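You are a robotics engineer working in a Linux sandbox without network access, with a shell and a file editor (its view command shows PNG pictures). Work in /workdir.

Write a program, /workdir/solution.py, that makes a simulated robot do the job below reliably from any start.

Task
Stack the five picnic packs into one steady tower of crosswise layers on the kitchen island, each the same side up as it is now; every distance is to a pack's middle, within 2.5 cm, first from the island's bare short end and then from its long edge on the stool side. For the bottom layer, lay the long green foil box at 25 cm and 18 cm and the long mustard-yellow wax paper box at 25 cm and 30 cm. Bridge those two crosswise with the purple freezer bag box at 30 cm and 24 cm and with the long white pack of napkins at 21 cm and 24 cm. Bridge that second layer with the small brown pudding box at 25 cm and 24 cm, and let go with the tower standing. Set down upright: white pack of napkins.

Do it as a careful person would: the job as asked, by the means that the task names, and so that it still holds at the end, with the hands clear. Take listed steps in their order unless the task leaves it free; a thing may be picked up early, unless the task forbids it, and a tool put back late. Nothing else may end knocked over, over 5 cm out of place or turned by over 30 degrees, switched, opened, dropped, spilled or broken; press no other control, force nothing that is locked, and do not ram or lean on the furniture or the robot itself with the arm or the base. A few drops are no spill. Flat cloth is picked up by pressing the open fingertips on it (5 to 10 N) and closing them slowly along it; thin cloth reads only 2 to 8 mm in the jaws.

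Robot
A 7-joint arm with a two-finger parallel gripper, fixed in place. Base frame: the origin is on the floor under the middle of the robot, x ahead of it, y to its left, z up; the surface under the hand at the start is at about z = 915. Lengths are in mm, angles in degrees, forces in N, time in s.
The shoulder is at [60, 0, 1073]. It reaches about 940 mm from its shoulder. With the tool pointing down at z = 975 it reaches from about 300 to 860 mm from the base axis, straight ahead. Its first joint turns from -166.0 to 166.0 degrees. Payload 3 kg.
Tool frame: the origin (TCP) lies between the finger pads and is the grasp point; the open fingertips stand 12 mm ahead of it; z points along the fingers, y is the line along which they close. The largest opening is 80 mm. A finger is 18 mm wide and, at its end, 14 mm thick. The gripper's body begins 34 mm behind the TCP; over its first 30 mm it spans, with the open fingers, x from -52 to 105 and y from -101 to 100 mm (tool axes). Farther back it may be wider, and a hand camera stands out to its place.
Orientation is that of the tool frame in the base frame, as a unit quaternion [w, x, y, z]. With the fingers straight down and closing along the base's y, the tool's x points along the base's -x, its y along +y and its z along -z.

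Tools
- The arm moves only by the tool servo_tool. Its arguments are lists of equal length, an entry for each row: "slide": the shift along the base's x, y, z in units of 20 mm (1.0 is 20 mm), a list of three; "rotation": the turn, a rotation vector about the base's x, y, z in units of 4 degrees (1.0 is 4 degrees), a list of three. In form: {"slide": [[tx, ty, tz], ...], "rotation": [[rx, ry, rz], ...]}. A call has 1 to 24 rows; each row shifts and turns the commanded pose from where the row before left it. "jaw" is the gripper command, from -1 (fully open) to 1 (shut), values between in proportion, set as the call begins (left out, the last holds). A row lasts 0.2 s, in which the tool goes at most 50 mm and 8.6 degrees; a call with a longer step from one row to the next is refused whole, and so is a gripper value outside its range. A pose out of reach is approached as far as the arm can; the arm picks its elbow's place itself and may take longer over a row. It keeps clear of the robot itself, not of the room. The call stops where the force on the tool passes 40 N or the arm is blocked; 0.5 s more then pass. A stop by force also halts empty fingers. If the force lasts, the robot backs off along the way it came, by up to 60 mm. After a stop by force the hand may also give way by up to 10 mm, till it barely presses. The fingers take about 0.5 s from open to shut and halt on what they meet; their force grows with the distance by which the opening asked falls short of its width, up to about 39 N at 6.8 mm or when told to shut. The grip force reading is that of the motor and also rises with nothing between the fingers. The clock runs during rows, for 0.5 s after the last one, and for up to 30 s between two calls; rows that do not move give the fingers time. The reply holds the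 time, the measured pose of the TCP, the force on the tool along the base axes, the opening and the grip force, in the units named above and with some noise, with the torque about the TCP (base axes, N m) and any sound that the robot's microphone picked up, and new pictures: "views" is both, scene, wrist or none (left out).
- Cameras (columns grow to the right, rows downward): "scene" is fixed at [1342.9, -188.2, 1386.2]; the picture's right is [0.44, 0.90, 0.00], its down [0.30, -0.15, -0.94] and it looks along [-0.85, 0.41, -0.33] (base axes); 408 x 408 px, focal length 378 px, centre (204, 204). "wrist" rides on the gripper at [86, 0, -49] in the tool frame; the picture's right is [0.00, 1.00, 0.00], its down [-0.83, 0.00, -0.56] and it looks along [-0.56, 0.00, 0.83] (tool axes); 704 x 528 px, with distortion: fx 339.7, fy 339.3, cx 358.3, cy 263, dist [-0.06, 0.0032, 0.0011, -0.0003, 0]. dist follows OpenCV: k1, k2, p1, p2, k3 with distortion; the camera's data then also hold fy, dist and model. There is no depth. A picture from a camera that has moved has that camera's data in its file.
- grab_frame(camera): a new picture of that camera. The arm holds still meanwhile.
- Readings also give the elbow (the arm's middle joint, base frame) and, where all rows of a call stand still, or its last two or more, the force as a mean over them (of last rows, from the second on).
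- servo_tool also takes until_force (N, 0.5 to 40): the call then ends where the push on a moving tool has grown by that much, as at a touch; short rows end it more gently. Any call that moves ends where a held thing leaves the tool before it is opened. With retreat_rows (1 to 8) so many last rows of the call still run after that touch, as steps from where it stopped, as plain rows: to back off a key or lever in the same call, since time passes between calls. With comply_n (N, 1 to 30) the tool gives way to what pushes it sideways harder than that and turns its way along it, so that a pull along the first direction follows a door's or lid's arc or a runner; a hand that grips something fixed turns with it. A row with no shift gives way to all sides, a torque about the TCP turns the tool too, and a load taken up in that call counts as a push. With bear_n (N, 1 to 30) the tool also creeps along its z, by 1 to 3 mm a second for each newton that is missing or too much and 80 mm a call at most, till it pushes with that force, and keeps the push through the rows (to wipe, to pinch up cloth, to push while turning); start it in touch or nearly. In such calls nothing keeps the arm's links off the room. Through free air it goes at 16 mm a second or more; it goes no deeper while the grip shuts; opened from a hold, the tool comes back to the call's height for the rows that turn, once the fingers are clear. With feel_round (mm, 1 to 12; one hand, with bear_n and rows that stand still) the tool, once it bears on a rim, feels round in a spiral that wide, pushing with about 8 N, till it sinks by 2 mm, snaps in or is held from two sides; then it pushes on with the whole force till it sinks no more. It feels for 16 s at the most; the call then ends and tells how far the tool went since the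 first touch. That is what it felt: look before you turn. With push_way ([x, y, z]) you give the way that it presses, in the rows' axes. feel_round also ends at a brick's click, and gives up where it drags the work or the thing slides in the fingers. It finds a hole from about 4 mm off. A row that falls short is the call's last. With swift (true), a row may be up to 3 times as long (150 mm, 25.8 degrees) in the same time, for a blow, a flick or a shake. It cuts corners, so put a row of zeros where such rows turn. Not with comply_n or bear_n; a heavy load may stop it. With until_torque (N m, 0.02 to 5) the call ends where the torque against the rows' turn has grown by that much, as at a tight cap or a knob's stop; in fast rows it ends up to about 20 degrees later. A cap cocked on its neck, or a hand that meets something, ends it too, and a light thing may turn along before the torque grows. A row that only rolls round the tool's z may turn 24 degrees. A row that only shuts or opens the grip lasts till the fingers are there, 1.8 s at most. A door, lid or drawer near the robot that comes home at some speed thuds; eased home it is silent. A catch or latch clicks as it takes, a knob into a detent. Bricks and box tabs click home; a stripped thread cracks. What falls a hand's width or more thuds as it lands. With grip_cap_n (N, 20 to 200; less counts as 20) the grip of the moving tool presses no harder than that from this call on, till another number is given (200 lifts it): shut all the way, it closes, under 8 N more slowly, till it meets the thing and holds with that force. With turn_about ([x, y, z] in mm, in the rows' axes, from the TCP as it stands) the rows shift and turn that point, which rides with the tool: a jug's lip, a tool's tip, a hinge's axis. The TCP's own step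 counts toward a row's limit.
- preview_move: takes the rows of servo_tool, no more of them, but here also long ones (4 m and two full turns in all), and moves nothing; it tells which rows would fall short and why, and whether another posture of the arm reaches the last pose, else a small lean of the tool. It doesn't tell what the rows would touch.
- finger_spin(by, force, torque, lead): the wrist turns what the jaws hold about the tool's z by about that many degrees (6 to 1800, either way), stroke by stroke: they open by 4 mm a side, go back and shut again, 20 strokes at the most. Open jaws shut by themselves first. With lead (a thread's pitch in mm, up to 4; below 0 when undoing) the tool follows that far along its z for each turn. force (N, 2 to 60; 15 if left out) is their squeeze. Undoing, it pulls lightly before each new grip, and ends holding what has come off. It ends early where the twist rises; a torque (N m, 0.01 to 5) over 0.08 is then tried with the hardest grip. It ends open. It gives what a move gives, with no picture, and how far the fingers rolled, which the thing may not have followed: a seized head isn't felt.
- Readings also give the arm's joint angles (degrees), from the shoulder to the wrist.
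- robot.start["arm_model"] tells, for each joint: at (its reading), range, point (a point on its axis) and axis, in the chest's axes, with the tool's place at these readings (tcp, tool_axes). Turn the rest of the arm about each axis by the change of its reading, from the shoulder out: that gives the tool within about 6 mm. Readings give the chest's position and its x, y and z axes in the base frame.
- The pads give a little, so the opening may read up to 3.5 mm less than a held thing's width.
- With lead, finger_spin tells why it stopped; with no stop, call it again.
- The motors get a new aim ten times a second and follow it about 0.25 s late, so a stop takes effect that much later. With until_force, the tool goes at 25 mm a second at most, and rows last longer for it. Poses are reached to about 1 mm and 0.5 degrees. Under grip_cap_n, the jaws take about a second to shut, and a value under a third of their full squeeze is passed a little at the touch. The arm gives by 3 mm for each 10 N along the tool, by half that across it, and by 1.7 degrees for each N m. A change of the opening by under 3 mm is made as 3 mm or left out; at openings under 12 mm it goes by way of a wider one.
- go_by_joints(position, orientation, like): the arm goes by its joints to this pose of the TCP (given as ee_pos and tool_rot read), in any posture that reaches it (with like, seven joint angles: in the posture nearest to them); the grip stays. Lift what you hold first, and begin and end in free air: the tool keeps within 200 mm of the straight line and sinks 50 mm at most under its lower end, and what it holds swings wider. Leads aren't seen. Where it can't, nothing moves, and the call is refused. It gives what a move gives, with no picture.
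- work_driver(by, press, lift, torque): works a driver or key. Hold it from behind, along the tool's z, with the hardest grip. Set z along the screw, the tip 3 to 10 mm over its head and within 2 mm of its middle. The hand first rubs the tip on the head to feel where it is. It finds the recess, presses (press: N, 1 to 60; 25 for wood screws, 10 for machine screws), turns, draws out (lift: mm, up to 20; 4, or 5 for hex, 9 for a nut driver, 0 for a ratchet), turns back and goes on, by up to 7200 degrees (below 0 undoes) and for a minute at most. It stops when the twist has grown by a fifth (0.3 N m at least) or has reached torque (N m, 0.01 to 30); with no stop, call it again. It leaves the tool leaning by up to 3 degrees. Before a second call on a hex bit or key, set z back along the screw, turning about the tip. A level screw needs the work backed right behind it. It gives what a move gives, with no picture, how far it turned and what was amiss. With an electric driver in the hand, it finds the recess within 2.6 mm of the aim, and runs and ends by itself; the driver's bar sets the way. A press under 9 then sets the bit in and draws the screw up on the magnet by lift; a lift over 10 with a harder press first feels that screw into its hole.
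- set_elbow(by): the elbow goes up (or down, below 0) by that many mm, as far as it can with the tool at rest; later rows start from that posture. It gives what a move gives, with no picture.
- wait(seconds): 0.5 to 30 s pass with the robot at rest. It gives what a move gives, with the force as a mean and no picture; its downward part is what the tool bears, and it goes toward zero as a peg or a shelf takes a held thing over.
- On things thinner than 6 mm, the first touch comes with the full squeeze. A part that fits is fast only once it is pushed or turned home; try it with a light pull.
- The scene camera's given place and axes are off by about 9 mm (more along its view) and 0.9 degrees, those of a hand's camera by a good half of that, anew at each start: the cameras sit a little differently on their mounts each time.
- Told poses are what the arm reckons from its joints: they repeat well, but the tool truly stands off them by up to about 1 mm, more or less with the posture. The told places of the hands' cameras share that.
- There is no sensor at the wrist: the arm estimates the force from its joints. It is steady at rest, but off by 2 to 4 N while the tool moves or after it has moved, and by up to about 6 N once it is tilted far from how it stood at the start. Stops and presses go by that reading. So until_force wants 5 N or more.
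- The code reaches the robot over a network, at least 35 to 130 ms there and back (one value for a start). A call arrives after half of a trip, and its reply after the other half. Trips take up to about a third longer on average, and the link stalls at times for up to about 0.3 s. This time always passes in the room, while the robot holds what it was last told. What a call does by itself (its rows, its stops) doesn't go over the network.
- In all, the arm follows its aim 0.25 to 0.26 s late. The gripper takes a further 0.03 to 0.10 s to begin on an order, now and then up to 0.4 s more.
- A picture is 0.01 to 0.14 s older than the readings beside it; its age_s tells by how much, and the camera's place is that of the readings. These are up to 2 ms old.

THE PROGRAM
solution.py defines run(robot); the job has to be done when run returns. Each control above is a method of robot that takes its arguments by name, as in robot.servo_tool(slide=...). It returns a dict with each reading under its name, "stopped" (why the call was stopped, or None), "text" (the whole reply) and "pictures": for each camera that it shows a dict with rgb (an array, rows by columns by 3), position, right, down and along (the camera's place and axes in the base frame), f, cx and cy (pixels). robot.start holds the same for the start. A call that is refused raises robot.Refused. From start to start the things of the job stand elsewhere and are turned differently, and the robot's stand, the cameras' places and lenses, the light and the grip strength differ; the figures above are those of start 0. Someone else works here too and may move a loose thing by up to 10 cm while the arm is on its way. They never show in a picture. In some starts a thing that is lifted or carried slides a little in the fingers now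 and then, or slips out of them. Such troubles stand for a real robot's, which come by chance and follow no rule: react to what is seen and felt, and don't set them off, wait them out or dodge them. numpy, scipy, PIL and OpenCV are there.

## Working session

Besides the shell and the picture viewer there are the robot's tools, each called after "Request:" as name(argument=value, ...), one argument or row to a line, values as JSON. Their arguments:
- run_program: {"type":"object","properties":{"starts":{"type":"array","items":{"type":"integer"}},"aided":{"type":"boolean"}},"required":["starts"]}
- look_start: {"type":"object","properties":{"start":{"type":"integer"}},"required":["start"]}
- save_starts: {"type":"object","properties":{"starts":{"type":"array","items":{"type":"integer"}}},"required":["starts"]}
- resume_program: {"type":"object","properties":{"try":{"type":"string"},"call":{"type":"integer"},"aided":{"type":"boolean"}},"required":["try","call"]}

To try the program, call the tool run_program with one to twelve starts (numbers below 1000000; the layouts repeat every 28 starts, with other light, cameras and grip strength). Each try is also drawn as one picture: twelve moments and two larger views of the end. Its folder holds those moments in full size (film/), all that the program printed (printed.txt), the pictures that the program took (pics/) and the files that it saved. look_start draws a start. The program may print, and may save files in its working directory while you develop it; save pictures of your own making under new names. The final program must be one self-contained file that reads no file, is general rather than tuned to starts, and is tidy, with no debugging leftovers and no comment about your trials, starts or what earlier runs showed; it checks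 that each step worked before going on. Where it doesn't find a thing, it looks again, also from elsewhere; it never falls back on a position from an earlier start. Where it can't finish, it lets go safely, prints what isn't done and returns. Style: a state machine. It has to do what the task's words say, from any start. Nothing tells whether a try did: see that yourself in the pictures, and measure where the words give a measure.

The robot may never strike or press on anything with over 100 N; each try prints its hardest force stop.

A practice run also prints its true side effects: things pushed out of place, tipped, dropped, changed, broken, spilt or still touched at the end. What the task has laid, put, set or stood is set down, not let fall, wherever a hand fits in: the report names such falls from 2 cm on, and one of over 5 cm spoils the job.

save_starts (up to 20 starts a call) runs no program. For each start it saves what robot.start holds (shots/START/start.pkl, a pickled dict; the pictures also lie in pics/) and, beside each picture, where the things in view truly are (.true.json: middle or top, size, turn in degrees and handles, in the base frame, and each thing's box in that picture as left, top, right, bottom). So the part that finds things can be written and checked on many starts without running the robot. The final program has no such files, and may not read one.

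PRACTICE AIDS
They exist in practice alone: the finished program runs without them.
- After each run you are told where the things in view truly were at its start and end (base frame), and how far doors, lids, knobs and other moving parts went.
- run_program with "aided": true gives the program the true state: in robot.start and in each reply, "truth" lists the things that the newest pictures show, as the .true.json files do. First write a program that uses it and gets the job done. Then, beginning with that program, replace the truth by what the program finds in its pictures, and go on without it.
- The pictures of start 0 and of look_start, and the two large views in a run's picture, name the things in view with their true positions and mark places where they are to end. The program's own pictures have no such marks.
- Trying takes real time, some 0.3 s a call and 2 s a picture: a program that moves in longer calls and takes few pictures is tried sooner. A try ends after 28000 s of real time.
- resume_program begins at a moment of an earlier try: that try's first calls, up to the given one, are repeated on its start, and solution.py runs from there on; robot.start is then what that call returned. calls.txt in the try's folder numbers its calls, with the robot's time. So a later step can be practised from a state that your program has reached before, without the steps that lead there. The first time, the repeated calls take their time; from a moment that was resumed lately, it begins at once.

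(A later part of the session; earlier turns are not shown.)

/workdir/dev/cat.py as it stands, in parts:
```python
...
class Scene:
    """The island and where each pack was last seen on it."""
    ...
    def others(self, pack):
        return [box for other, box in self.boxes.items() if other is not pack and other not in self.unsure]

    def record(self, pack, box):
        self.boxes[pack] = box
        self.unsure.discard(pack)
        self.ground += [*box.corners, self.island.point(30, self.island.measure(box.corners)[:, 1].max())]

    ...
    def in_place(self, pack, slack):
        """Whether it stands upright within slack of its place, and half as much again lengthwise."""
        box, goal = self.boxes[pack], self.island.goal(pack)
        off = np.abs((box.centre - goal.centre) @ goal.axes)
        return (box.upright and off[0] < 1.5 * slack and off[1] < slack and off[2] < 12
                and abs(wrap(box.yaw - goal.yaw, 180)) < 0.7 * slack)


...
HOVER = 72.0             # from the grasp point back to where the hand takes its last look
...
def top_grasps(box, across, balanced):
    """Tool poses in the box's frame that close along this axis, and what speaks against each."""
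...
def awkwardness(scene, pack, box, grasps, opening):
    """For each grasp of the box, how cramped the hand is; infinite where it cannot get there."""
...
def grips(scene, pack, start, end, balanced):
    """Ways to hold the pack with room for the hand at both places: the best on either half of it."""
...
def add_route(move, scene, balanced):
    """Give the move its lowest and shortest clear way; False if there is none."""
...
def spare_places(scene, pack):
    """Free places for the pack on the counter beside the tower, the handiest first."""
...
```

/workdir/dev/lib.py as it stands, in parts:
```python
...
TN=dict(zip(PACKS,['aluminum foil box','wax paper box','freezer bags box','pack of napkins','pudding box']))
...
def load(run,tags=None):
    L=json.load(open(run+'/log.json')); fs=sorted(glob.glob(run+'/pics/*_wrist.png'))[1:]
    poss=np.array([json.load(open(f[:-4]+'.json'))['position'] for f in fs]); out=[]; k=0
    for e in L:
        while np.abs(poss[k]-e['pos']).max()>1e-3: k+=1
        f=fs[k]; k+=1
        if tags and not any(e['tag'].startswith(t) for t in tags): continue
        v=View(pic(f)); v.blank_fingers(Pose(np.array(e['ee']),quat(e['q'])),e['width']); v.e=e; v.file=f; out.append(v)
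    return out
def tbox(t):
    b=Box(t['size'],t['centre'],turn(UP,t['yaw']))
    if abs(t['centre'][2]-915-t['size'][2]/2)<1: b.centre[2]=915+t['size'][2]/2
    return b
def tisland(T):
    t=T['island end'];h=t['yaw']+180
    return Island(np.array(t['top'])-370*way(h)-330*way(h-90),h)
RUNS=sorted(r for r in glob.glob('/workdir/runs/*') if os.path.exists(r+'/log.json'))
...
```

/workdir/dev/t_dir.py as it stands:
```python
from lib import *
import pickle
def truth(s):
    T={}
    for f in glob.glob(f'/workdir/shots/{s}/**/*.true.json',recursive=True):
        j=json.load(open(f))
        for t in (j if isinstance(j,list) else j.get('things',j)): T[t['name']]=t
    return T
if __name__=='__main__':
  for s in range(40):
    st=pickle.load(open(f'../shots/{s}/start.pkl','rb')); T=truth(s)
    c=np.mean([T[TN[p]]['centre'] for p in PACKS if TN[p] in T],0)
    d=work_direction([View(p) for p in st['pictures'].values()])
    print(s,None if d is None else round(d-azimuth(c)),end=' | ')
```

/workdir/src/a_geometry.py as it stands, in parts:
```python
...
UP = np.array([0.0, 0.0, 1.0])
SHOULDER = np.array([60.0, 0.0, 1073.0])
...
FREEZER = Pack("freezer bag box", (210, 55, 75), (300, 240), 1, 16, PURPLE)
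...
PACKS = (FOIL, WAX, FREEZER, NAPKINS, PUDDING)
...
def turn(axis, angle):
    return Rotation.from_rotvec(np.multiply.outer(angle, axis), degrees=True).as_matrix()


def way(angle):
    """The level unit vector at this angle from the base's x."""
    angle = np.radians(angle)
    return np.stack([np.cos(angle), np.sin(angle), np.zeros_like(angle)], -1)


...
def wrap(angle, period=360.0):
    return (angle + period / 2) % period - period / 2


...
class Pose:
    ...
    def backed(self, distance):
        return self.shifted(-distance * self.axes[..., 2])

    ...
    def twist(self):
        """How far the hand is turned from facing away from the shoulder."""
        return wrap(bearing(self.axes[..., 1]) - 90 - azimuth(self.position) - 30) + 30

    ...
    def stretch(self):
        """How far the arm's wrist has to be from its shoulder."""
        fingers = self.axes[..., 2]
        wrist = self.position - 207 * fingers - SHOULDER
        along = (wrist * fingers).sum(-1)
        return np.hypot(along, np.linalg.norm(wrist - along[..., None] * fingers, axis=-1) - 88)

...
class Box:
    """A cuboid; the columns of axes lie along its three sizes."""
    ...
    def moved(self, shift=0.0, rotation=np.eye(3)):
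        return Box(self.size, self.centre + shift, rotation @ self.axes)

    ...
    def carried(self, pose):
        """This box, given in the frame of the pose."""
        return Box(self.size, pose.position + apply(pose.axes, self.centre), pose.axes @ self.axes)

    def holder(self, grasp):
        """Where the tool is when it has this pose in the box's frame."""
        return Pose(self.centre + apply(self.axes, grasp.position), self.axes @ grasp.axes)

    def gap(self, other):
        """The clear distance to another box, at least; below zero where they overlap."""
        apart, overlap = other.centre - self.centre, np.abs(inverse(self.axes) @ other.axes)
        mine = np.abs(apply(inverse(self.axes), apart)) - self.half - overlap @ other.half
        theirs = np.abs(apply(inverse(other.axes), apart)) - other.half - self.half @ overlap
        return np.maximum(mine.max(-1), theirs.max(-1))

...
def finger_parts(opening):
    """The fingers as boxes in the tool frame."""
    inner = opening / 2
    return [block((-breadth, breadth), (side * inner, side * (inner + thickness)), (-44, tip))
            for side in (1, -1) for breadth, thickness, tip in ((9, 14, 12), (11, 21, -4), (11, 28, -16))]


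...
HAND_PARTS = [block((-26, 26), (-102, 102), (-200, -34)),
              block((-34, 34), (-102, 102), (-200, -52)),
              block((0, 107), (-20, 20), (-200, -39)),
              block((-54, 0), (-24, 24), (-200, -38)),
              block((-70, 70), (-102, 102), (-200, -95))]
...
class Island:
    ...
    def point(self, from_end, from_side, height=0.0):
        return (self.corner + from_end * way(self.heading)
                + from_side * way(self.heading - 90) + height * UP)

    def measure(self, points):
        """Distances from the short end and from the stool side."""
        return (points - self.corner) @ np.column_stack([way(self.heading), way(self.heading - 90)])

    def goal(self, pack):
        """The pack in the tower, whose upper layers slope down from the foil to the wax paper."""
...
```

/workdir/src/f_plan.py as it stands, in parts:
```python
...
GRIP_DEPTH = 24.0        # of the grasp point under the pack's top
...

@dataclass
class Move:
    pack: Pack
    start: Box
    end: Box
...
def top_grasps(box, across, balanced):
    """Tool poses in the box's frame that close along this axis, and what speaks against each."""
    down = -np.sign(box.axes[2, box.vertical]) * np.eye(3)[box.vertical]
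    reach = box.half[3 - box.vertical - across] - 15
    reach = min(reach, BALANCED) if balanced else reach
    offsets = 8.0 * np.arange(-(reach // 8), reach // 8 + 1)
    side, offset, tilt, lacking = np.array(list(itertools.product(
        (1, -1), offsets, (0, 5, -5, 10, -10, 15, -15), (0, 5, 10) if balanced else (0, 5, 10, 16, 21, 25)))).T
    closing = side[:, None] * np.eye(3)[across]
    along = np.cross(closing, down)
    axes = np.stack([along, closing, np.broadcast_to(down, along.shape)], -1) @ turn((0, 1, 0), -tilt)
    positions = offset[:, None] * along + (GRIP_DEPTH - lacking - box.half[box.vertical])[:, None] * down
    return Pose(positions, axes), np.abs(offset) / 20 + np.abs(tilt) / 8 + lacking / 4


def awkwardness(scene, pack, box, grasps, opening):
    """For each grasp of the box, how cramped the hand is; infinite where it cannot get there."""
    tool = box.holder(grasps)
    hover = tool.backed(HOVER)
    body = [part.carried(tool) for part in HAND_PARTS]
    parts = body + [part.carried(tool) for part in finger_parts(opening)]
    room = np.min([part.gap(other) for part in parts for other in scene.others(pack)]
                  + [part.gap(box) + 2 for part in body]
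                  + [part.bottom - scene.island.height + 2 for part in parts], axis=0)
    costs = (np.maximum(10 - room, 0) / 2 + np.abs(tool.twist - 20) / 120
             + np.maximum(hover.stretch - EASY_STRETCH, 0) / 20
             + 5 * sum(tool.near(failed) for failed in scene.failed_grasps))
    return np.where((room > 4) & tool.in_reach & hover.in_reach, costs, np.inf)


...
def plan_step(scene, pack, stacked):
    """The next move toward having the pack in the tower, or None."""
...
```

```bash
cd /workdir; grep -v "fit " runs/011_start48/trace.txt | cut -c1-200; tail -32 runs/011_start48/trace.txt | cut -c1-160; echo; grep -A22 "^lost_grip" runs/011_start12/trace.txt | cut -c1-170;  grep -B4 "^lost_grip" runs/011_start12/trace.txt | cut -c1-200
```

```text
survey 0.0 pic 0
   mount [-0.23  0.35  0.46  1.91  3.61  7.95] Island(corner=array([192.55303996,  84.02078279, 915.        ]), heading=np.float64(-0.03298652884496178))
inspect 25.6 pic 6
plan 39.0 pic 7
   move foil box uv[518.4 203.4] z25 yaw-0.0 up2 -> uv[250. 180.] z25 yaw0.0 up2 grasp[0. 0. 1.] tilt0 twist10>14 open74.0 cost0.2 cpu0.4
approach 39.0 pic 7
grip 44.2 pic 8
   grip 49.0 13.6 4.8
carry 51.2 pic 8
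set_down 56.2 pic 8
   stop 58.8 stopped in row 10: the force on the tool changed by as much as was ask [442.9, -95.2, 941.6] [-0.1, 0.5, -1.5] 49.0 13.7
   short [0.5 0.9 8.6] [-17.2, -14.0, 3.5, 155.8, 1.0, 38.0, -14.5]
check 62.6 pic 8
inspect 67.2 pic 9
plan 71.8 pic 10
   move wax paper box uv[579.  304.6] z22 yaw-0.2 up2 -> uv[250. 300.] z22 yaw0.0 up2 grasp[0. 0. 4.] tilt0 twist17>29 open69.0 cost2.1 cpu0.3
approach 71.8 pic 10
grip 76.9 pic 11
   grip 44.2 17.1 5.2
carry 84.1 pic 11
set_down 90.4 pic 11
   stop 93.4 stopped in row 12: the force on the tool changed by as much as was ask [442.2, -215.5, 940.4] [-0.8, 0.9, -1.3] 44.2 17.2
   short [-0.2  0.6  7.4] [-29.3, -6.3, 0.0, 147.8, -0.4, 38.7, -29.0]
check 97.3 pic 11
inspect 101.7 pic 12
plan 106.0 pic 13
   move freezer bag box uv[502.2 485.2] z38 yaw-89.8 up2 -> uv[540. 450.] z38 yaw-89.8 up2 grasp[88.  0. 14.] tilt0 twist-64>-67 open79.0 cost6.5 cpu0.5
approach 106.0 pic 13
grip 111.7 pic 14
   grip 53.8 14.0 4.5
carry 118.6 pic 14
set_down 121.1 pic 14
   stop 124.1 stopped in row 12: the force on the tool changed by as much as was ask [731.5, -278.1, 966.4] [-1.0, 1.1, 1.8] 53.8 13.3
   short [-0.6  0.2  8.4] [-20.3, 37.7, -2.9, 79.1, 1.9, 63.1, 66.6]
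check 127.9 pic 14
inspect 133.4 pic 15
plan 138.2 pic 16
   move freezer bag box uv[538.3 449.9] z38 yaw-89.8 up2 -> uv[300. 240.] z86 yaw-90.0 up2 grasp[ 0.  0. 14.] tilt0 twist-61>-70 open79.0 cost3.4 cpu0.2
approach 138.2 pic 16
search 143.9 pic 17
plan 155.9 pic 20
give_up 155.9 pic 20
inspect 101.7 pic 12
      fit freezer 1 uv[502.2 485.2] z38 yaw-89.8 up2 moved 0.7 1.22 1.06 err[0.5 1.5 0.5]
      fit pudding 1 uv[444.  459.9] z36 yaw-90.1 up2 moved 0.0 0.86 0.68 err[-0.2  0.7  0. ]
plan 106.0 pic 13
   move freezer bag box uv[502.2 485.2] z38 yaw-89.8 up2 -> uv[540. 450.] z38 yaw-89.8 up2 grasp[88.  0. 14.] tilt0 twist-64>-67 open79.0 cost6.5 cpu0.5
approach 106.0 pic 13
      fit freezer 1 uv[503.1 487. ] z38 yaw-89.8 up2 moved 2.0 1.41 1.37 err[-1.3  0.6  0.5]
grip 111.7 pic 14
   grip 53.8 14.0 4.5
carry 118.6 pic 14
set_down 121.1 pic 14
   stop 124.1 stopped in row 12: the force on the tool changed by as much as was ask [731.5, -278.1, 966.4] [-1.0, 1.1, 1.8] 53.8 13.3
   short [-0.6  0.2  8.4] [-20.3, 37.7, -2.9, 79.1, 1.9, 63.1, 66.6]
check 127.9 pic 14
      fit freezer 1 uv[538.3 449.9] z38 yaw-89.8 up2 moved 1.8 1.16 1.13 err[0.8 1.5 0.5]
      fit pudding 1 uv[444.  459.9] z36 yaw-89.0 up2 moved 0.0 0.81 0.77 err[-0.1  0.7  0. ]
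inspect 133.4 pic 15
      fit freezer 1 uv[538.3 449.9] z38 yaw-89.8 up2 moved 0.0 1.16 1.13 err[0.8 1.4 0.5]
      fit pudding 1 uv[443.8 460. ] z36 yaw-88.9 up2 moved 0.2 0.77 0.72 err[-0.2  0.9  0. ]
plan 138.2 pic 16
   move freezer bag box uv[538.3 449.9] z38 yaw-89.8 up2 -> uv[300. 240.] z86 yaw-90.0 up2 grasp[ 0.  0. 14.] tilt0 twist-61>-70 open79.0 cost3.4 cpu0.2
approach 138.2 pic 16
      fit freezer 1 uv[530.3 431.7] z38 yaw-88.4 up2 moved 19.9 0.23 0.78 
search 143.9 pic 17
      fit pudding 3 uv[442.9 460.1] z36 yaw-88.9 up2 moved 0.9 0.75 0.83 err[-0.3  1.8  0. ]
      fit pack of 2 uv[194.8 519.2] z38 yaw0.2 up2 moved 0.8 0.98 0.79 err[ 0.1 -0.3  0.5]
      fit freezer 3 uv[516.  427.2] z38 yaw-90.7 up2 moved 31.9 0.08 -0.06 
      fit freezer 3 uv[594.2 524.4] z38 yaw-88.8 up2 moved 2.5 1.16 1.12 err[0.3 1.5 0.5]
      fit freezer 3 uv[594. 524.] z38 yaw-88.8 up2 moved 11.9 1.16 1.12 err[0.7 1.8 0.5]
      fit freezer 3 uv[594.4 524.2] z38 yaw-88.8 up2 moved 19.1 1.16 1.12 err[0.5 1.4 0.5]
plan 155.9 pic 20
give_up 155.9 pic 20

lost_grip 195.6 pic 20
   lost at uv[163.3 402.6] z41 yaw-122.9 up2 tool z 1038
search 199.3 pic 20
      fit wax pap 3 uv[250.9 298.7] z22 yaw0.1 up2 moved 0.0 1.06 1.26 err[0.4 1.  0.5]
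      fit foil bo 1 uv[249.1 179.8] z25 yaw0.5 up2 moved 1.0 1.18 1.09 err[-1.3  0.9  0. ]
      fit pudding 1 uv[376.2 415.4] z36 yaw-89.1 up2 moved 0.8 1.08 1.10 err[1.1 0.5 0. ]
      fit pack of 3 uv[155.2 429.2] z41 yaw-128.7 up2 moved 27.8 1.04 0.97 err[1.8 2.  3.5]
      fit pack of 3 uv[155.4 429.8] z38 yaw-128.8 up2 moved 2.7 1.03 1.12 err[1.4 1.6 0.5]
      fit pack of 3 uv[179.4 685.7] z38 yaw33.1 up2 moved 17.1 0.15 0.16 
      fit pack of 3 uv[155.  717.1] z38 yaw-10.0 up2 moved 34.9 0.55 0.06 
      fit pack of 3 uv[149.5 423.2] z86 yaw-124.4 up2 moved 5.2 0.41 0.51 
      fit pack of 3 uv[117.8 585.3] z86 yaw-85.1 up2 moved 30.1 0.01 0.31 
      fit pack of 3 uv[58.5 58.1] z86 yaw-106.1 up2 moved 14.4 0.08 0.79 
      fit pack of 3 uv[-57.4 430.6] z161 yaw-124.7 up2 moved 24.6 0.06 0.31 
      fit pack of 3 uv[-63.1 398.7] z161 yaw-100.2 up2 moved 39.8 0.27 0.72 
      fit pack of 3 uv[135.9 482.2] z161 yaw-94.2 up2 moved 6.3 0.07 0.27 
      fit pack of 3 uv[144.6 423.7] z18 yaw-128.9 up1 moved 6.3 0.43 0.18 
      fit pack of 3 uv[171.1 758.7] z18 yaw15.2 up1 moved 26.4 0.24 0.27 
      fit pack of 3 uv[192.2 743.6] z18 yaw-10.5 up1 moved 38.5 0.64 0.44 err[ 92.6 -19.  299.9]
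      fit pack of 3 uv[138.3 415.3] z67 yaw-129.0 up1 moved 4.9 0.57 0.24 err[  1.9  29.5 -23.9]
      fit pack of 3 uv[161.2 712.2] z67 yaw7.0 up1 moved 32.9 0.23 0.05 
      fit pack of 3 uv[109.1 632.6] z67 yaw-88.4 up1 moved 28.6 0.02 0.19 
      fit pack of 3 uv[-81.9 394.3] z142 yaw-100.1 up1 moved 26.0 0.23 0.50 
--
lost_grip 276.3 pic 27
   lost at uv[502.1 298.3] z37 yaw-1.4 up2 tool z 1034
search 280.1 pic 27
      fit freezer 1 uv[300.7 239.9] z86 yaw-90.4 up2 moved 0.7 1.40 1.38 err[ 0.7 -0.3 -0. ]
      fit wax pap 1 uv[250.9 299.1] z22 yaw-0.0 up2 moved 0.3 1.09 1.14 err[0.4 0.6 0.5]
      fit pack of 1 uv[210.6 243. ] z86 yaw-89.9 up2 moved 1.1 1.29 1.00 err[-1.2 -0.1  0.1]
      fit pudding 3 uv[508.9 296.5] z37 yaw-8.0 up2 moved 7.1 0.83 1.03 err[ 0.8 -1.8  0.6]
      fit pudding 3 uv[509.5 297.5] z36 yaw-6.4 up2 moved 4.2 1.06 1.00 err[-0.1  0.8  0. ]
      fit pudding 3 uv[509.4 297.5] z36 yaw-6.4 up2 moved 3.7 1.06 1.00 err[-0.3  0.8  0. ]
      fit pudding 3 uv[509.4 297.6] z36 yaw-6.3 up2 moved 1.9 1.06 1.00 err[-0.2  0.7  0. ]
      fit pudding 3 uv[510.  298.5] z85 yaw-7.8 up2 moved 36.7 0.35 0.49 
      fit pudding 3 uv[447.7 928.2] z85 yaw-87.8 up2 moved 15.5 0.50 0.44 err[627.1 -85.8  48.5]
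      fit pudding 3 uv[447.5 898.5] z85 yaw-88.2 up2 moved 10.6 0.38 0.54 
      fit pudding 3 uv[420.5 286.8] z160 yaw-7.4 up2 moved 11.0 0.32 0.22 
      fit pudding 3 uv[221.5 297.1] z160 yaw-90.2 up2 moved 4.5 0.45 0.28 
      fit pudding 3 uv[221.7 187.5] z160 yaw-90.0 up2 moved 5.6 0.69 0.46 err[-111.1 -287.8  123.5]
      fit pudding 3 uv[511.6 301.5] z15 yaw25.2 up1 moved 9.7 0.13 0.14 
      fit pudding 3 uv[533.6 322.6] z15 yaw-7.2 up1 moved 15.5 0.43 0.24 
      fit pudding 3 uv[508.2 319.7] z15 yaw-5.1 up1 moved 14.2 0.43 0.27 
      fit pudding 3 uv[498.5 286.4] z64 yaw22.4 up1 moved 6.8 0.14 0.19 
      fit pudding 3 uv[500.  294.3] z64 yaw-44.4 up1 moved 3.2 0.12 0.15 
      fit pudding 3 uv[501. 319.] z64 yaw-5.9 up1 moved 29.2 0.42 0.28 
      fit pudding 3 uv[548.2 -55.2] z139 yaw11.2 up1 moved 13.9 0.14 -0.04 
   grip 35.3 15.0 5.3
carry 189.4 pic 20
   stop 195.6 stopped in row 5: the held thing left the tool; the commanded pose is  [320.0, 354.4, 1050.3] [2.1, 1.0, 1.8] 31.5 0.0
   short [162.2 -47.2  -7. ] [68.9, -17.9, -15.0, 140.6, -3.8, 56.7, -90.4]
lost_grip 195.6 pic 20
--
   grip 29.0 11.2 4.3
carry 270.3 pic 27
   stop 276.3 stopped in row 20: the held thing left the tool; the commanded pose is [216.4, 693.5, 1004.2] [3.1, 1.1, 1.4] 24.8 0.1
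   short [  58.6  251.9 -124.2] [57.8, 35.2, 25.1, 81.2, -12.8, 67.0, -4.6]
lost_grip 276.3 pic 27
```

View /workdir/runs/011_start48/film.png

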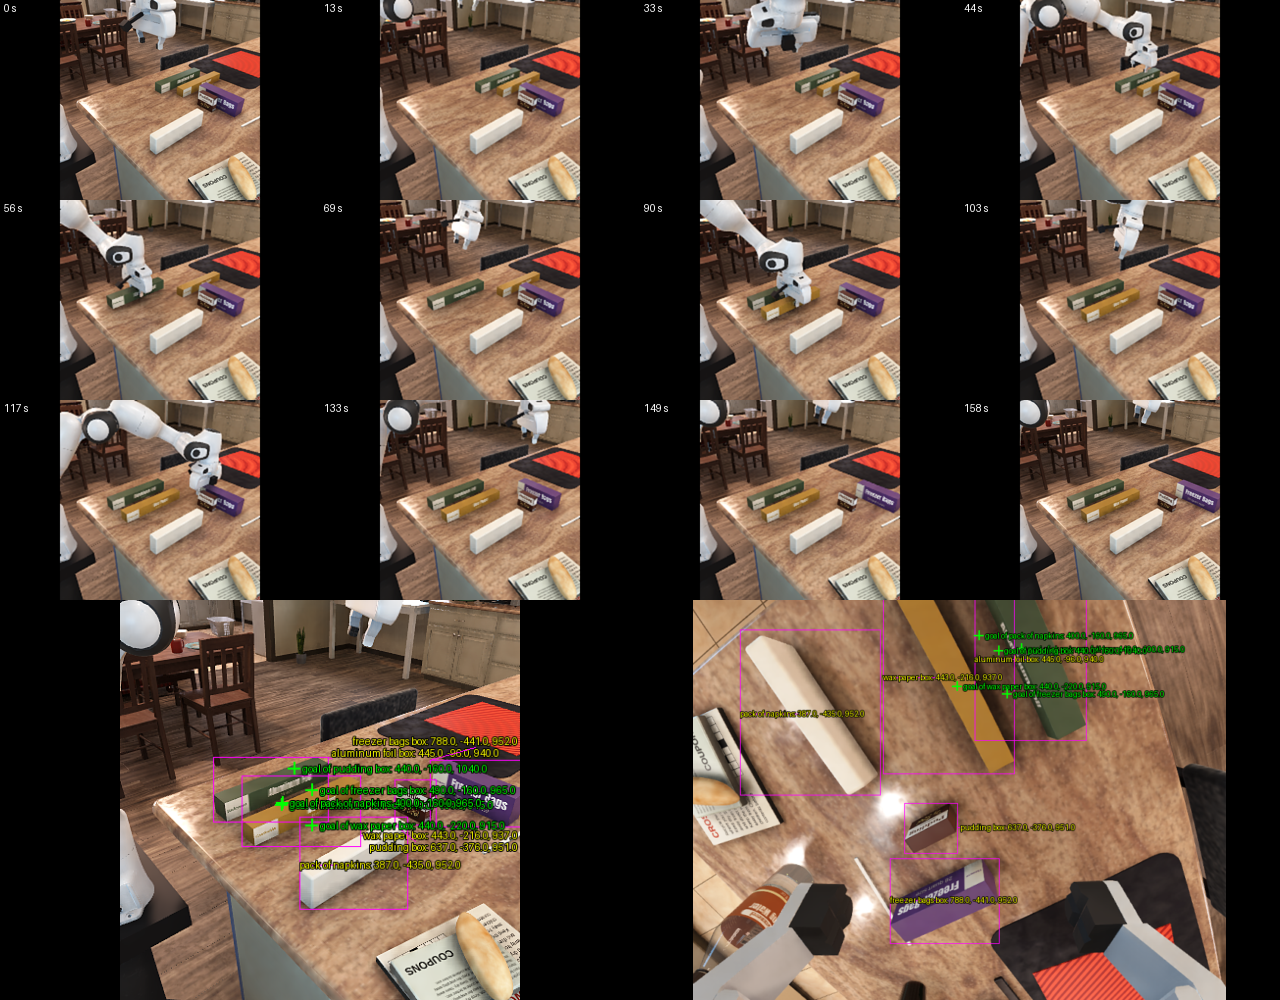

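```bash
cd /workdir/dev && cat > t_moves.py <<'E'
from lib import *
for run in RUNS:
    if not any(k in run for k in sys.argv[1:]): continue
    L=json.load(open(run+'/log.json'))
    T={}
    for e in L: T.update(e['truth'])
    if 'island end' not in T: continue
    I=tisland(T)
    for p in PACKS:
        prev=None
        for e in L:
            t=e['truth'].get(TN[p])
            if not t: continue
            if prev:
                d=np.linalg.norm(np.subtract(t['centre'],prev[0]['centre']))
                if d>8 and e['tag']!='check':
                    c=np.array(t['centre'])
                    print(os.path.basename(run),p.name[:7],prev[1],'>',e['tag'],e['t'],I.measure(np.array(prev[0]['centre'])).round(),'>',I.measure(c).round(),'d',round(d),'z',round(c[2]-915),'dyaw',round(wrap(t['yaw']-prev[0]['yaw']),1),'r',round(np.linalg.norm((c-SHOULDER)[:2])))
            prev=(t,e['tag'])
E
python t_moves.py 010_ 011_; grep -h "^island\|mat\b" /dev/null; python - <<'E'
import json
print(json.load(open('/workdir/runs/011_start48/log.json'))[-1]['truth'])
E
```

```text
010_start0 freezer inspect > approach 106.9 [514. 532.] > [576. 533.] d 62 z 37 dyaw -4.0 r 832
010_start15 foil bo inspect > approach 39.0 [570. 130.] > [520. 142.] d 51 z 25 dyaw 0.0 r 653
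011_start12 pack of approach > search 206.9 [295. 521.] > [157. 429.] d 166 z 37 dyaw 51.0 r 452
011_start12 pudding approach > search 285.7 [378. 414.] > [511. 296.] d 178 z 36 dyaw 84.0 r 718
011_start48 freezer inspect > approach 143.9 [542. 447.] > [598. 521.] d 93 z 37 dyaw 1.0 r 851
011_start59 foil bo inspect > approach 41.3 [502.  56.] > [442.  51.] d 60 z 25 dyaw 0.0 r 644
{'aluminum foil box': {'name': 'aluminum foil box', 'centre': [445.0, -96.0, 940.0], 'size': [310.0, 50.0, 50.0], 'yaw': 180.0, 'tilt': 0, 'foot_top_z': [915.0, 965.0]}, 'island end': {'name': 'island end', 'top': [560.0, -250.0, 915.0], 'size': [640.0, 540.0], 'yaw': 180.0}, 'wax paper box': {'name': 'wax paper box', 'centre': [443.0, -216.0, 937.0], 'size': [310.0, 45.0, 45.0], 'yaw': 180.0, 'tilt': 0, 'foot_top_z': [915.0, 960.0]}, 'freezer bags box': {'name': 'freezer bags box', 'centre': [788.0, -441.0, 952.0], 'size': [210.0, 55.0, 75.0], 'yaw': -89.0, 'tilt': 0, 'foot_top_z': [915.0, 990.0]}, 'pack of napkins': {'name': 'pack of napkins', 'centre': [387.0, -435.0, 952.0], 'size': [250.0, 36.0, 75.0], 'yaw': 180.0, 'tilt': 0, 'foot_top_z': [915.0, 990.0]}, 'pudding box': {'name': 'pudding box', 'centre': [637.0, -376.0, 951.0], 'size': [85.0, 30.0, 72.0], 'yaw': -90.0, 'tilt': 0, 'foot_top_z': [915.0, 987.0]}, 'lid': {'name': 'lid', 'centre': [610.0, -710.0, 1158.0], 'size': [32.0, 32.0, 16.0], 'yaw': 180.0, 'tilt': 0, 'foot_top_z': [1150.0, 1166.0]}, 'wrapped straw': {'name': 'wrapped straw', 'centre': [760.0, -580.0, 918.0], 'size': [260.0, 9.0, 6.0], 'yaw': 172.0, 'tilt': 0, 'foot_top_z': [915.0, 921.0]}, 'water bottle': {'name': 'water bottle', 'centre': [610.0, -710.0, 1039.0], 'size': [80.0, 80.0, 248.0], 'yaw': 180.0, 'tilt': 0, 'foot_top_z': [915.0, 1163.0]}, 'cup lid': {'name':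 'cup lid', 'centre': [1030.0, -680.0, 1049.0], 'size': [98.0, 98.0, 8.0], 'yaw': 180.0, 'tilt': 0, 'foot_top_z': [1045.0, 1053.0]}, 'takeout cup': {'name': 'takeout cup', 'centre': [1030.0, -680.0, 983.0], 'size': [92.0, 88.0, 135.0], 'yaw': 180.0, 'tilt': 0, 'foot_top_z': [915.0, 1050.0]}}
```

```bash
cd /workdir && python - <<'E'
def sub(f,a,b,n=1):
    s=open(f).read(); assert s.count(a)>=1,(f,a); open(f,'w').write(s.replace(a,b,n))
sub('src/f_plan.py','''        (1, -1), offsets, (0, 5, -5, 10, -10, 15, -15), (0, 5, 10) if balanced else (0, 5, 10, 16, 21, 25)))).T''',
'''        (1, -1), offsets, TILTS, (0, 5, 10) if balanced else (0, 5, 10, 16, 21, 25)))).T''')
sub('src/f_plan.py','''

@dataclass
class Move:''','''TILTS = (0, 5, -5, 10, -10, 15, -15, 22, -22, 30, -30, -45, -60)


@dataclass
class Move:''')
E
cat > dev/t_mc.py <<'E'
from lib import *
from t_dir import truth
def play(sc,log):
    for k in range(14):
        st=[p for p in PACKS if sc.in_place(p,6)]
        if len(st)==5: return True
        p=next(p for p in PACKS if p not in st); t0=time.time(); m=plan_step(sc,p,st)
        if not m: log.append(f'FAIL {p.name} {time.time()-t0:.0f}s'); return False
        t=m.start.holder(m.grasp); sc.record(m.pack,m.end)
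        log.append(f"{m.pack.name[:3]}{'' if sc.in_place(m.pack,6) else '*'+str(sc.island.measure(m.end.centre).round().astype(int))} o{m.grasp.position[0]:.0f} t{np.degrees(np.arccos(min(1,-t.axes[2,2]))):.0f} {time.time()-t0:.0f}s")
    log.append('FAIL loop'); return False
if __name__=='__main__':
  n=0;bad=0
  for seed in range(int(sys.argv[1]),int(sys.argv[2])):
    rng=np.random.default_rng(seed); s=seed%28
    T=truth(s); I=tisland(T); sc=Scene(I,None)
    for p in PACKS: sc.record(p,tbox(T[TN[p]]))
    k=rng.choice(5,p=[.15,.15,.4,.15,.15]); p=PACKS[k]
    for q in PACKS[:k]: sc.record(q,I.goal(q))
    for _ in range(200):
        b=sc.boxes[p].moved(rng.uniform(50,100)*way(rng.uniform(0,360)),turn(UP,rng.uniform(-8,8)))
        uv=I.measure(b.corners)
        if min(b.gap(o) for o in sc.others(p))>10 and uv.min()>20 and uv[:,1].max()<650 and uv[:,0].max()<800: break
    sc.record(p,b); log=[]; ok=play(sc,log); n+=1; bad+=not ok
    if not ok or any('*' in l for l in log): print(seed,s,p.name[:5],I.measure(b.centre).round(),'r',round(np.linalg.norm((b.centre-SHOULDER)[:2])),'gap',round(min(b.gap(tbox(T[TN[q]]) if PACKS.index(q)>k else I.goal(q)) for q in PACKS if q is not p)),' | '.join(log),flush=True)
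  print(n,bad)
E
cd dev; (OMP_NUM_THREADS=1 python t_mc.py 0 100 > /tmp/a.txt & OMP_NUM_THREADS=1 python t_mc.py 100 200 > /tmp/b.txt; wait); cat /tmp/a.txt /tmp/b.txt | cut -c1-220
```

```text
0 0 freez [583. 527.] r 835 gap 118 fre*[540 510] o-80 t15 1s | fre o-8 t5 0s | pac o0 t0 0s | pud o0 t0 0s
1 1 freez [574. 465.] r 826 gap 129 fre*[540 420] o-88 t10 1s | fre o-16 t0 0s | pac o0 t0 0s | pud o0 t0 0s
12 12 wax p [637. 268.] r 837 gap 76 wax o16 t10 1s | fre*[480 480] o-48 t0 1s | fre o0 t0 0s | pac o0 t0 0s | pud o0 t0 0s
16 16 freez [530. 516.] r 827 gap 101 fre*[510 480] o-80 t15 1s | fre o-8 t10 0s | pac o0 t0 0s | pud o0 t0 0s
18 18 freez [574. 399.] r 838 gap 56 pud*[420 420] o0 t0 1s | FAIL freezer bag box 0s
20 20 wax p [635. 250.] r 783 gap 75 wax o8 t0 0s | fre*[540 450] o-88 t0 1s | fre o0 t0 0s | pac o0 t0 0s | pud o0 t0 0s
23 23 freez [617. 511.] r 858 gap 203 FAIL freezer bag box 0s
27 27 freez [587. 507.] r 874 gap 163 FAIL freezer bag box 0s
49 21 freez [481. 445.] r 752 gap 19 fre*[510 390] o-72 t0 1s | fre o0 t0 0s | pac o0 t0 0s | pud o0 t0 0s
59 3 freez [571. 515.] r 863 gap 145 fre*[510 510] o-88 t60 1s | fre o-16 t15 0s | pac o0 t0 0s | pud o0 t0 0s
61 5 freez [615. 482.] r 843 gap 173 fre*[570 480] o-88 t22 1s | fre o-16 t10 0s | pac o0 t0 0s | pud o0 t0 0s
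68 12 freez [550. 497.] r 821 gap 95 fre*[510 480] o-88 t45 1s | fre o0 t5 0s | pac o0 t0 0s | pud o0 t0 0s
87 3 freez [565. 484.] r 844 gap 133 fre*[540 450] o-88 t30 1s | fre o-24 t15 0s | pac o0 t0 0s | pud o0 t0 0s
99 15 freez [424. 502.] r 696 gap 19 fre*[510 330] o88 t0 10s | fre o0 t0 0s | pac o0 t0 0s | pud o0 t0 0s
100 3
102 18 wax p [545. 249.] r 762 gap 36 wax o0 t0 0s | fre*[540 390] o-88 t10 1s | fre o-16 t15 0s | pac o0 t0 0s | pud o0 t0 0s
105 21 freez [588. 542.] r 890 gap 127 FAIL freezer bag box 0s
109 25 freez [578. 411.] r 828 gap 121 FAIL freezer bag box 0s
130 18 freez [549. 422.] r 824 gap 40 fre*[540 360] o-88 t15 1s | fre o-16 t10 0s | pac o0 t0 0s | pud o0 t0 0s
132 20 foil  [618. 218.] r 761 gap 28 foi o0 t5 0s | wax o0 t0 0s | fre*[540 450] o-88 t0 1s | fre o0 t0 0s | pac o0 t0 0s | pud o0 t0 0s
135 23 freez [592. 491.] r 826 gap 147 fre*[540 480] o-88 t5 1s | fre o-8 t0 0s | pac o0 t0 0s | pud o0 t0 0s
139 27 freez [600. 497.] r 881 gap 187 FAIL freezer bag box 0s
152 12 wax p [589. 320.] r 800 gap 42 wax o24 t0 0s | fre*[480 480] o-48 t0 1s | fre o0 t0 0s | pac o0 t0 0s | pud o0 t0 0s
161 21 freez [555. 468.] r 828 gap 93 fre*[510 450] o-88 t30 1s | fre o-24 t0 0s | pac o0 t0 0s | pud o0 t0 0s
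165 25 freez [599. 448.] r 860 gap 144 FAIL freezer bag box 0s
186 18 freez [565. 541.] r 895 gap 61 pud*[420 450] o0 t5 1s | FAIL freezer bag box 0s
187 19 wax p [493. 258.] r 655 gap 35 fre*[210 450] o0 t0 2s | wax o0 t0 0s | fre o0 t0 0s | pac o0 t0 0s | pud o0 t0 0s
188 20 foil  [444. 165.] r 580 gap 87 foi o0 t0 1s | wax o0 t0 0s | fre*[540 450] o-88 t0 1s | fre o0 t0 0s | pac o0 t0 0s | pud o0 t0 0s
189 21 freez [528. 488.] r 812 gap 67 fre*[510 450] o-88 t5 1s | fre o0 t5 0s | pac o0 t0 0s | pud o0 t0 0s
193 25 freez [459. 419.] r 720 gap 12 fre*[480 360] o-80 t0 1s | fre o-24 t0 0s | pac o0 t0 0s | pud o0 t0 0s
199 3 freez [556. 535.] r 859 gap 139 FAIL freezer bag box 0s
100 6
```

```bash
cd /workdir/dev && cat > t_mc2.py <<'E'
from lib import *
from t_dir import truth
for s,u,v in ((25,578,411),(3,556,535),(23,617,511),(21,588,542),(18,574,399)):
    T=truth(s); I=tisland(T); sc=Scene(I,None)
    for p in PACKS: sc.record(p,tbox(T[TN[p]]))
    for q in PACKS[:2]: sc.record(q,I.goal(q))
    b=sc.boxes[FREEZER]; b=Box(b.size,I.point(u,v,37.5),b.axes); sc.record(FREEZER,b)
    g,c=top_grasps(b,1,False); t=b.holder(g); a=awkwardness(sc,FREEZER,b,g,79)
    st=np.maximum(t.stretch,t.backed(HOVER).stretch)
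    print(s,'shoulder uv',I.measure(SHOULDER).round(),'min stretch',st.min().round(),'finite',np.isfinite(a).sum(),'inreach',(t.in_reach&t.backed(HOVER).in_reach).sum())
    for tilt in TILTS:
        k=np.abs(np.degrees(np.arctan2(-(g.axes[:,2,0]),-g.axes[:,2,2]))+tilt)<1
        i=np.flatnonzero(k)[np.argmin(st[k])]; print('  ',tilt,round(st[i]),round(t.stretch[i]),round(t.twist[i]),g.position[i],np.isfinite(a[k]).sum(),end=';')
    print()
    P=spare_places(sc,FREEZER); print(len(P),[tuple(I.measure(p.centre).round()) for p in P if grips(sc,FREEZER,p,I.goal(FREEZER),True)][:8])
E
python t_mc2.py
```

```text
25 shoulder uv [-198.  123.] min stretch 689.0 finite 40 inreach 201
   0 734 720 -76 [-88.    0.   13.5] 0;   5 727 716 104 [-88.    0.   13.5] 0;   -5 727 716 -76 [-88.    0.   13.5] 0;   10 722 711 104 [-88.    0.   13.5] 0;   -10 722 711 -76 [-88.    0.   13.5] 0;   15 716 707 104 [-88.    0.   13.5] 0;   -15 716 707 -76 [-88.    0.   13.5] 0;   22 709 702 104 [-88.    0.   13.5] 0;   -22 709 702 -76 [-88.    0.   13.5] 0;   30 702 697 104 [-88.    0.   13.5] 5;   -30 702 697 -76 [-88.    0.   13.5] 5;Traceback (most recent call last):
  File "/workdir/dev/t_mc2.py", line 13, in <module>
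    i=np.flatnonzero(k)[np.argmin(st[k])]; print('  ',tilt,round(st[i]),round(t.stretch[i]),round(t.twist[i]),g.position[i],np.isfinite(a[k]).sum(),end=';')
                        ~~~~~~~~~^^^^^^^
    return _wrapfunc(a, 'argmin', axis=axis, out=out, **kwds)
    return bound(*args, **kwds)
ValueError: attempt to get argmin of an empty sequence
```

```bash
cd /workdir/dev && python - <<'E'
s=open('t_mc2.py').read()
s=s.replace("k=np.abs(np.degrees(np.arctan2(-(g.axes[:,2,0]),-g.axes[:,2,2]))+tilt)<1","k=np.abs(np.degrees(np.arctan2(-(g.axes[:,2,0]),-g.axes[:,2,2]))-tilt)<1")
s=s.replace("for tilt in TILTS","for tilt in (0,30,45,60)")
open('t_mc2.py','w').write(s)
E
python t_mc2.py
```

```text
25 shoulder uv [-198.  123.] min stretch 689.0 finite 40 inreach 201
   0 734 720 -76 [-88.    0.   13.5] 0;   30 702 697 -76 [-88.    0.   13.5] 5;Traceback (most recent call last):
  File "/workdir/dev/t_mc2.py", line 13, in <module>
    i=np.flatnonzero(k)[np.argmin(st[k])]; print('  ',tilt,round(st[i]),round(t.stretch[i]),round(t.twist[i]),g.position[i],np.isfinite(a[k]).sum(),end=';')
                        ~~~~~~~~~^^^^^^^
    return _wrapfunc(a, 'argmin', axis=axis, out=out, **kwds)
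    return bound(*args, **kwds)
ValueError: attempt to get argmin of an empty sequence
```

```bash
cd /workdir/dev && cat > t_mc2.py <<'E'
from lib import *
from t_dir import truth
for s,u,v in ((25,578,411),(3,556,535),(23,617,511),(21,588,542),(18,574,399)):
    T=truth(s); I=tisland(T); sc=Scene(I,None)
    for p in PACKS: sc.record(p,tbox(T[TN[p]]))
    for q in PACKS[:2]: sc.record(q,I.goal(q))
    b=sc.boxes[FREEZER]; b=Box(b.size,I.point(u,v,37.5),b.axes); sc.record(FREEZER,b)
    g,c=top_grasps(b,1,False); t=b.holder(g); a=awkwardness(sc,FREEZER,b,g,79)
    st=np.maximum(t.stretch,t.backed(HOVER).stretch)
    print(s,'shoulder uv',I.measure(SHOULDER).round(),'min stretch',st.min().round(),'finite',np.isfinite(a).sum(),'inreach',(t.in_reach&t.backed(HOVER).in_reach).sum())
    P=spare_places(sc,FREEZER); H=[p for p in P if grips(sc,FREEZER,p,I.goal(FREEZER),True)]; print(len(P),len(H),[tuple(I.measure(p.centre).round().astype(int).tolist()) for p in H][:8])
    for p in H[:5]:
        G=grips(sc,FREEZER,b,p,False); print('   ',len(G),[(round(m.cost,1),add_route(m,sc,False)) for m in G])
E
python t_mc2.py
```

```text
25 shoulder uv [-198.  123.] min stretch 689.0 finite 40 inreach 201
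55 47 [(540, 390), (510, 390), (540, 360), (510, 420), (510, 360), (480, 390), (510, 450), (480, 420)]
    1 [(np.float64(13.2), True)]
    1 [(np.float64(13.0), True)]
    1 [(np.float64(13.2), True)]
    1 [(np.float64(13.0), True)]
    1 [(np.float64(13.0), True)]
3 shoulder uv [-198.  123.] min stretch 681.0 finite 48 inreach 140
102 83 [(510, 510), (510, 480), (480, 510), (480, 540), (480, 480), (450, 510), (510, 450), (450, 480)]
    1 [(np.float64(12.9), True)]
    1 [(np.float64(12.9), True)]
    1 [(np.float64(12.9), True)]
    1 [(np.float64(14.5), True)]
    1 [(np.float64(12.9), True)]
23 shoulder uv [-148.  122.] min stretch 687.0 finite 30 inreach 96
103 96 [(570, 480), (540, 480), (570, 450), (540, 510), (540, 450), (510, 480), (510, 510), (510, 450)]
    1 [(np.float64(14.3), True)]
    1 [(np.float64(14.3), True)]
    1 [(np.float64(14.3), True)]
    1 [(np.float64(14.3), True)]
    1 [(np.float64(14.3), True)]
21 shoulder uv [-198.  123.] min stretch 714.0 finite 0 inreach 0
79 58 [(510, 510), (510, 480), (540, 450), (510, 450), (510, 420), (540, 420), (510, 390), (540, 390)]
    0 []
    0 []
    0 []
    0 []
    0 []
18 shoulder uv [-197.   73.] min stretch 686.0 finite 42 inreach 175
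50 40 [(540, 360), (540, 330), (540, 300), (510, 270), (480, 270), (540, 270), (480, 240), (510, 240)]
    1 [(np.float64(13.2), True)]
    1 [(np.float64(13.2), True)]
    1 [(np.float64(13.1), True)]
    1 [(np.float64(13.0), True)]
    1 [(np.float64(13.0), True)]
```

```bash
cd /workdir && python - <<'E'
def sub(f,a,b,n=1):
    s=open(f).read(); assert s.count(a)>=1,(f,a); open(f,'w').write(s.replace(a,b,n))
sub('src/f_plan.py','''    side, offset, tilt, lacking = np.array(list(itertools.product(
        (1, -1), offsets, TILTS, (0, 5, 10) if balanced else (0, 5, 10, 16, 21, 25)))).T
    closing = side[:, None] * np.eye(3)[across]
    along = np.cross(closing, down)
    axes = np.stack([along, closing, np.broadcast_to(down, along.shape)], -1) @ turn((0, 1, 0), -tilt)
    positions = offset[:, None] * along + (GRIP_DEPTH - lacking - box.half[box.vertical])[:, None] * down
    return Pose(positions, axes), np.abs(offset) / 20 + np.abs(tilt) / 8 + lacking / 4
''','''    far = not balanced and np.linalg.norm(box.centre - SHOULDER) > 780
    side, offset, tilt, lean, lacking = np.array(list(itertools.product(
        (1, -1), offsets, TILTS, LEANS if far else [0], (0, 5, 10) if balanced else (0, 5, 10, 16, 21, 25)))).T
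    closing = side[:, None] * np.eye(3)[across]
    along = np.cross(closing, down)
    axes = (np.stack([along, closing, np.broadcast_to(down, along.shape)], -1)
            @ turn((1, 0, 0), lean) @ turn((0, 1, 0), -tilt))
    positions = offset[:, None] * along + (GRIP_DEPTH - lacking - box.half[box.vertical])[:, None] * down
    return Pose(positions, axes), np.abs(offset) / 20 + np.abs(tilt) / 8 + np.abs(lean) / 4 + lacking / 4
''')
sub('src/f_plan.py','''TILTS = (0, 5, -5, 10, -10, 15, -15, 22, -22, 30, -30, -45, -60)
''','''TILTS = (0, 5, -5, 10, -10, 15, -15, 22, -22, 30, -30)   # of the hand, along the pack
LEANS = (0, 8, -8, 14, -14)                               # across it, to get at a far one
''')
sub('src/f_plan.py','''    body = [part.carried(tool) for part in HAND_PARTS]
    parts = body + [part.carried(tool) for part in finger_parts(opening)]
''','''    parts = [part.carried(tool) for part in HAND_PARTS + finger_parts(opening)]
''')
sub('src/f_plan.py','''[part.gap(box) + 2 for part in body]''','''[part.gap(box) + 2 for part in parts]''')
E
cd dev; (OMP_NUM_THREADS=1 python t_mc.py 0 100 > /tmp/a.txt & OMP_NUM_THREADS=1 python t_mc.py 100 200 > /tmp/b.txt; wait); cat /tmp/a.txt /tmp/b.txt | cut -c1-220 | grep -v " r [567]"
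```

```text
0 0 freez [583. 527.] r 835 gap 118 fre*[540 510] o-80 t15 2s | fre o-8 t5 0s | pac o0 t0 0s | pud o0 t0 0s
1 1 freez [574. 465.] r 826 gap 129 fre*[540 420] o0 t14 2s | fre o-16 t0 0s | pac o0 t0 0s | pud o0 t0 0s
12 12 wax p [637. 268.] r 837 gap 76 wax o16 t10 2s | fre*[480 480] o-48 t0 2s | fre o0 t0 0s | pac o0 t0 0s | pud o0 t0 0s
16 16 freez [530. 516.] r 827 gap 101 fre*[510 480] o-80 t8 2s | fre o-8 t10 0s | pac o0 t0 0s | pud o0 t0 0s
18 18 freez [574. 399.] r 838 gap 56 fre*[600 360] o-56 t20 10s | fre o-24 t15 0s | pac o0 t0 0s | pud o0 t0 0s
23 23 freez [617. 511.] r 858 gap 203 fre*[570 480] o-80 t14 2s | fre o-24 t15 0s | pac o0 t0 0s | pud o0 t0 0s
27 27 freez [587. 507.] r 874 gap 163 fre*[450 510] o-88 t26 12s | fre o0 t0 0s | pac o0 t0 0s | pud o0 t0 0s
59 3 freez [571. 515.] r 863 gap 145 fre*[480 510] o-88 t23 6s | fre o0 t5 0s | pac o0 t0 0s | pud o0 t0 0s
61 5 freez [615. 482.] r 843 gap 173 fre*[570 480] o-32 t14 2s | fre o-16 t10 0s | pac o0 t0 0s | pud o0 t0 0s
68 12 freez [550. 497.] r 821 gap 95 fre*[510 480] o-8 t14 2s | fre o0 t5 0s | pac o0 t0 0s | pud o0 t0 0s
87 3 freez [565. 484.] r 844 gap 133 fre*[540 450] o-32 t14 2s | fre o-24 t15 0s | pac o0 t0 0s | pud o0 t0 0s
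100 0
105 21 freez [588. 542.] r 890 gap 127 fre*[510 510] o-88 t26 2s | fre o-8 t15 0s | pac o0 t0 0s | pud o0 t0 0s
109 25 freez [578. 411.] r 828 gap 121 fre*[540 390] o0 t14 2s | fre o-16 t10 0s | pac o0 t0 0s | pud o0 t0 0s
130 18 freez [549. 422.] r 824 gap 40 fre*[540 360] o-48 t14 2s | fre o-16 t10 0s | pac o0 t0 0s | pud o0 t0 0s
135 23 freez [592. 491.] r 826 gap 147 fre*[540 480] o0 t14 2s | fre o-8 t0 0s | pac o0 t0 0s | pud o0 t0 0s
139 27 freez [600. 497.] r 881 gap 187 FAIL freezer bag box 1s
152 12 wax p [589. 320.] r 800 gap 42 wax o24 t0 1s | fre*[480 480] o-48 t0 2s | fre o0 t0 0s | pac o0 t0 0s | pud o0 t0 0s
161 21 freez [555. 468.] r 828 gap 93 fre*[510 450] o-80 t8 2s | fre o-24 t0 0s | pac o0 t0 0s | pud o0 t0 0s
165 25 freez [599. 448.] r 860 gap 144 fre*[510 420] o-88 t26 3s | fre o0 t0 0s | pac o0 t0 0s | pud o0 t0 0s
186 18 freez [565. 541.] r 895 gap 61 pud*[420 450] o0 t5 1s | FAIL freezer bag box 26s
189 21 freez [528. 488.] r 812 gap 67 fre*[510 450] o-88 t5 2s | fre o0 t5 0s | pac o0 t0 0s | pud o0 t0 0s
199 3 freez [556. 535.] r 859 gap 139 fre*[510 480] o-88 t14 2s | fre o-16 t10 0s | pac o0 t0 0s | pud o0 t0 0s
100 2
```

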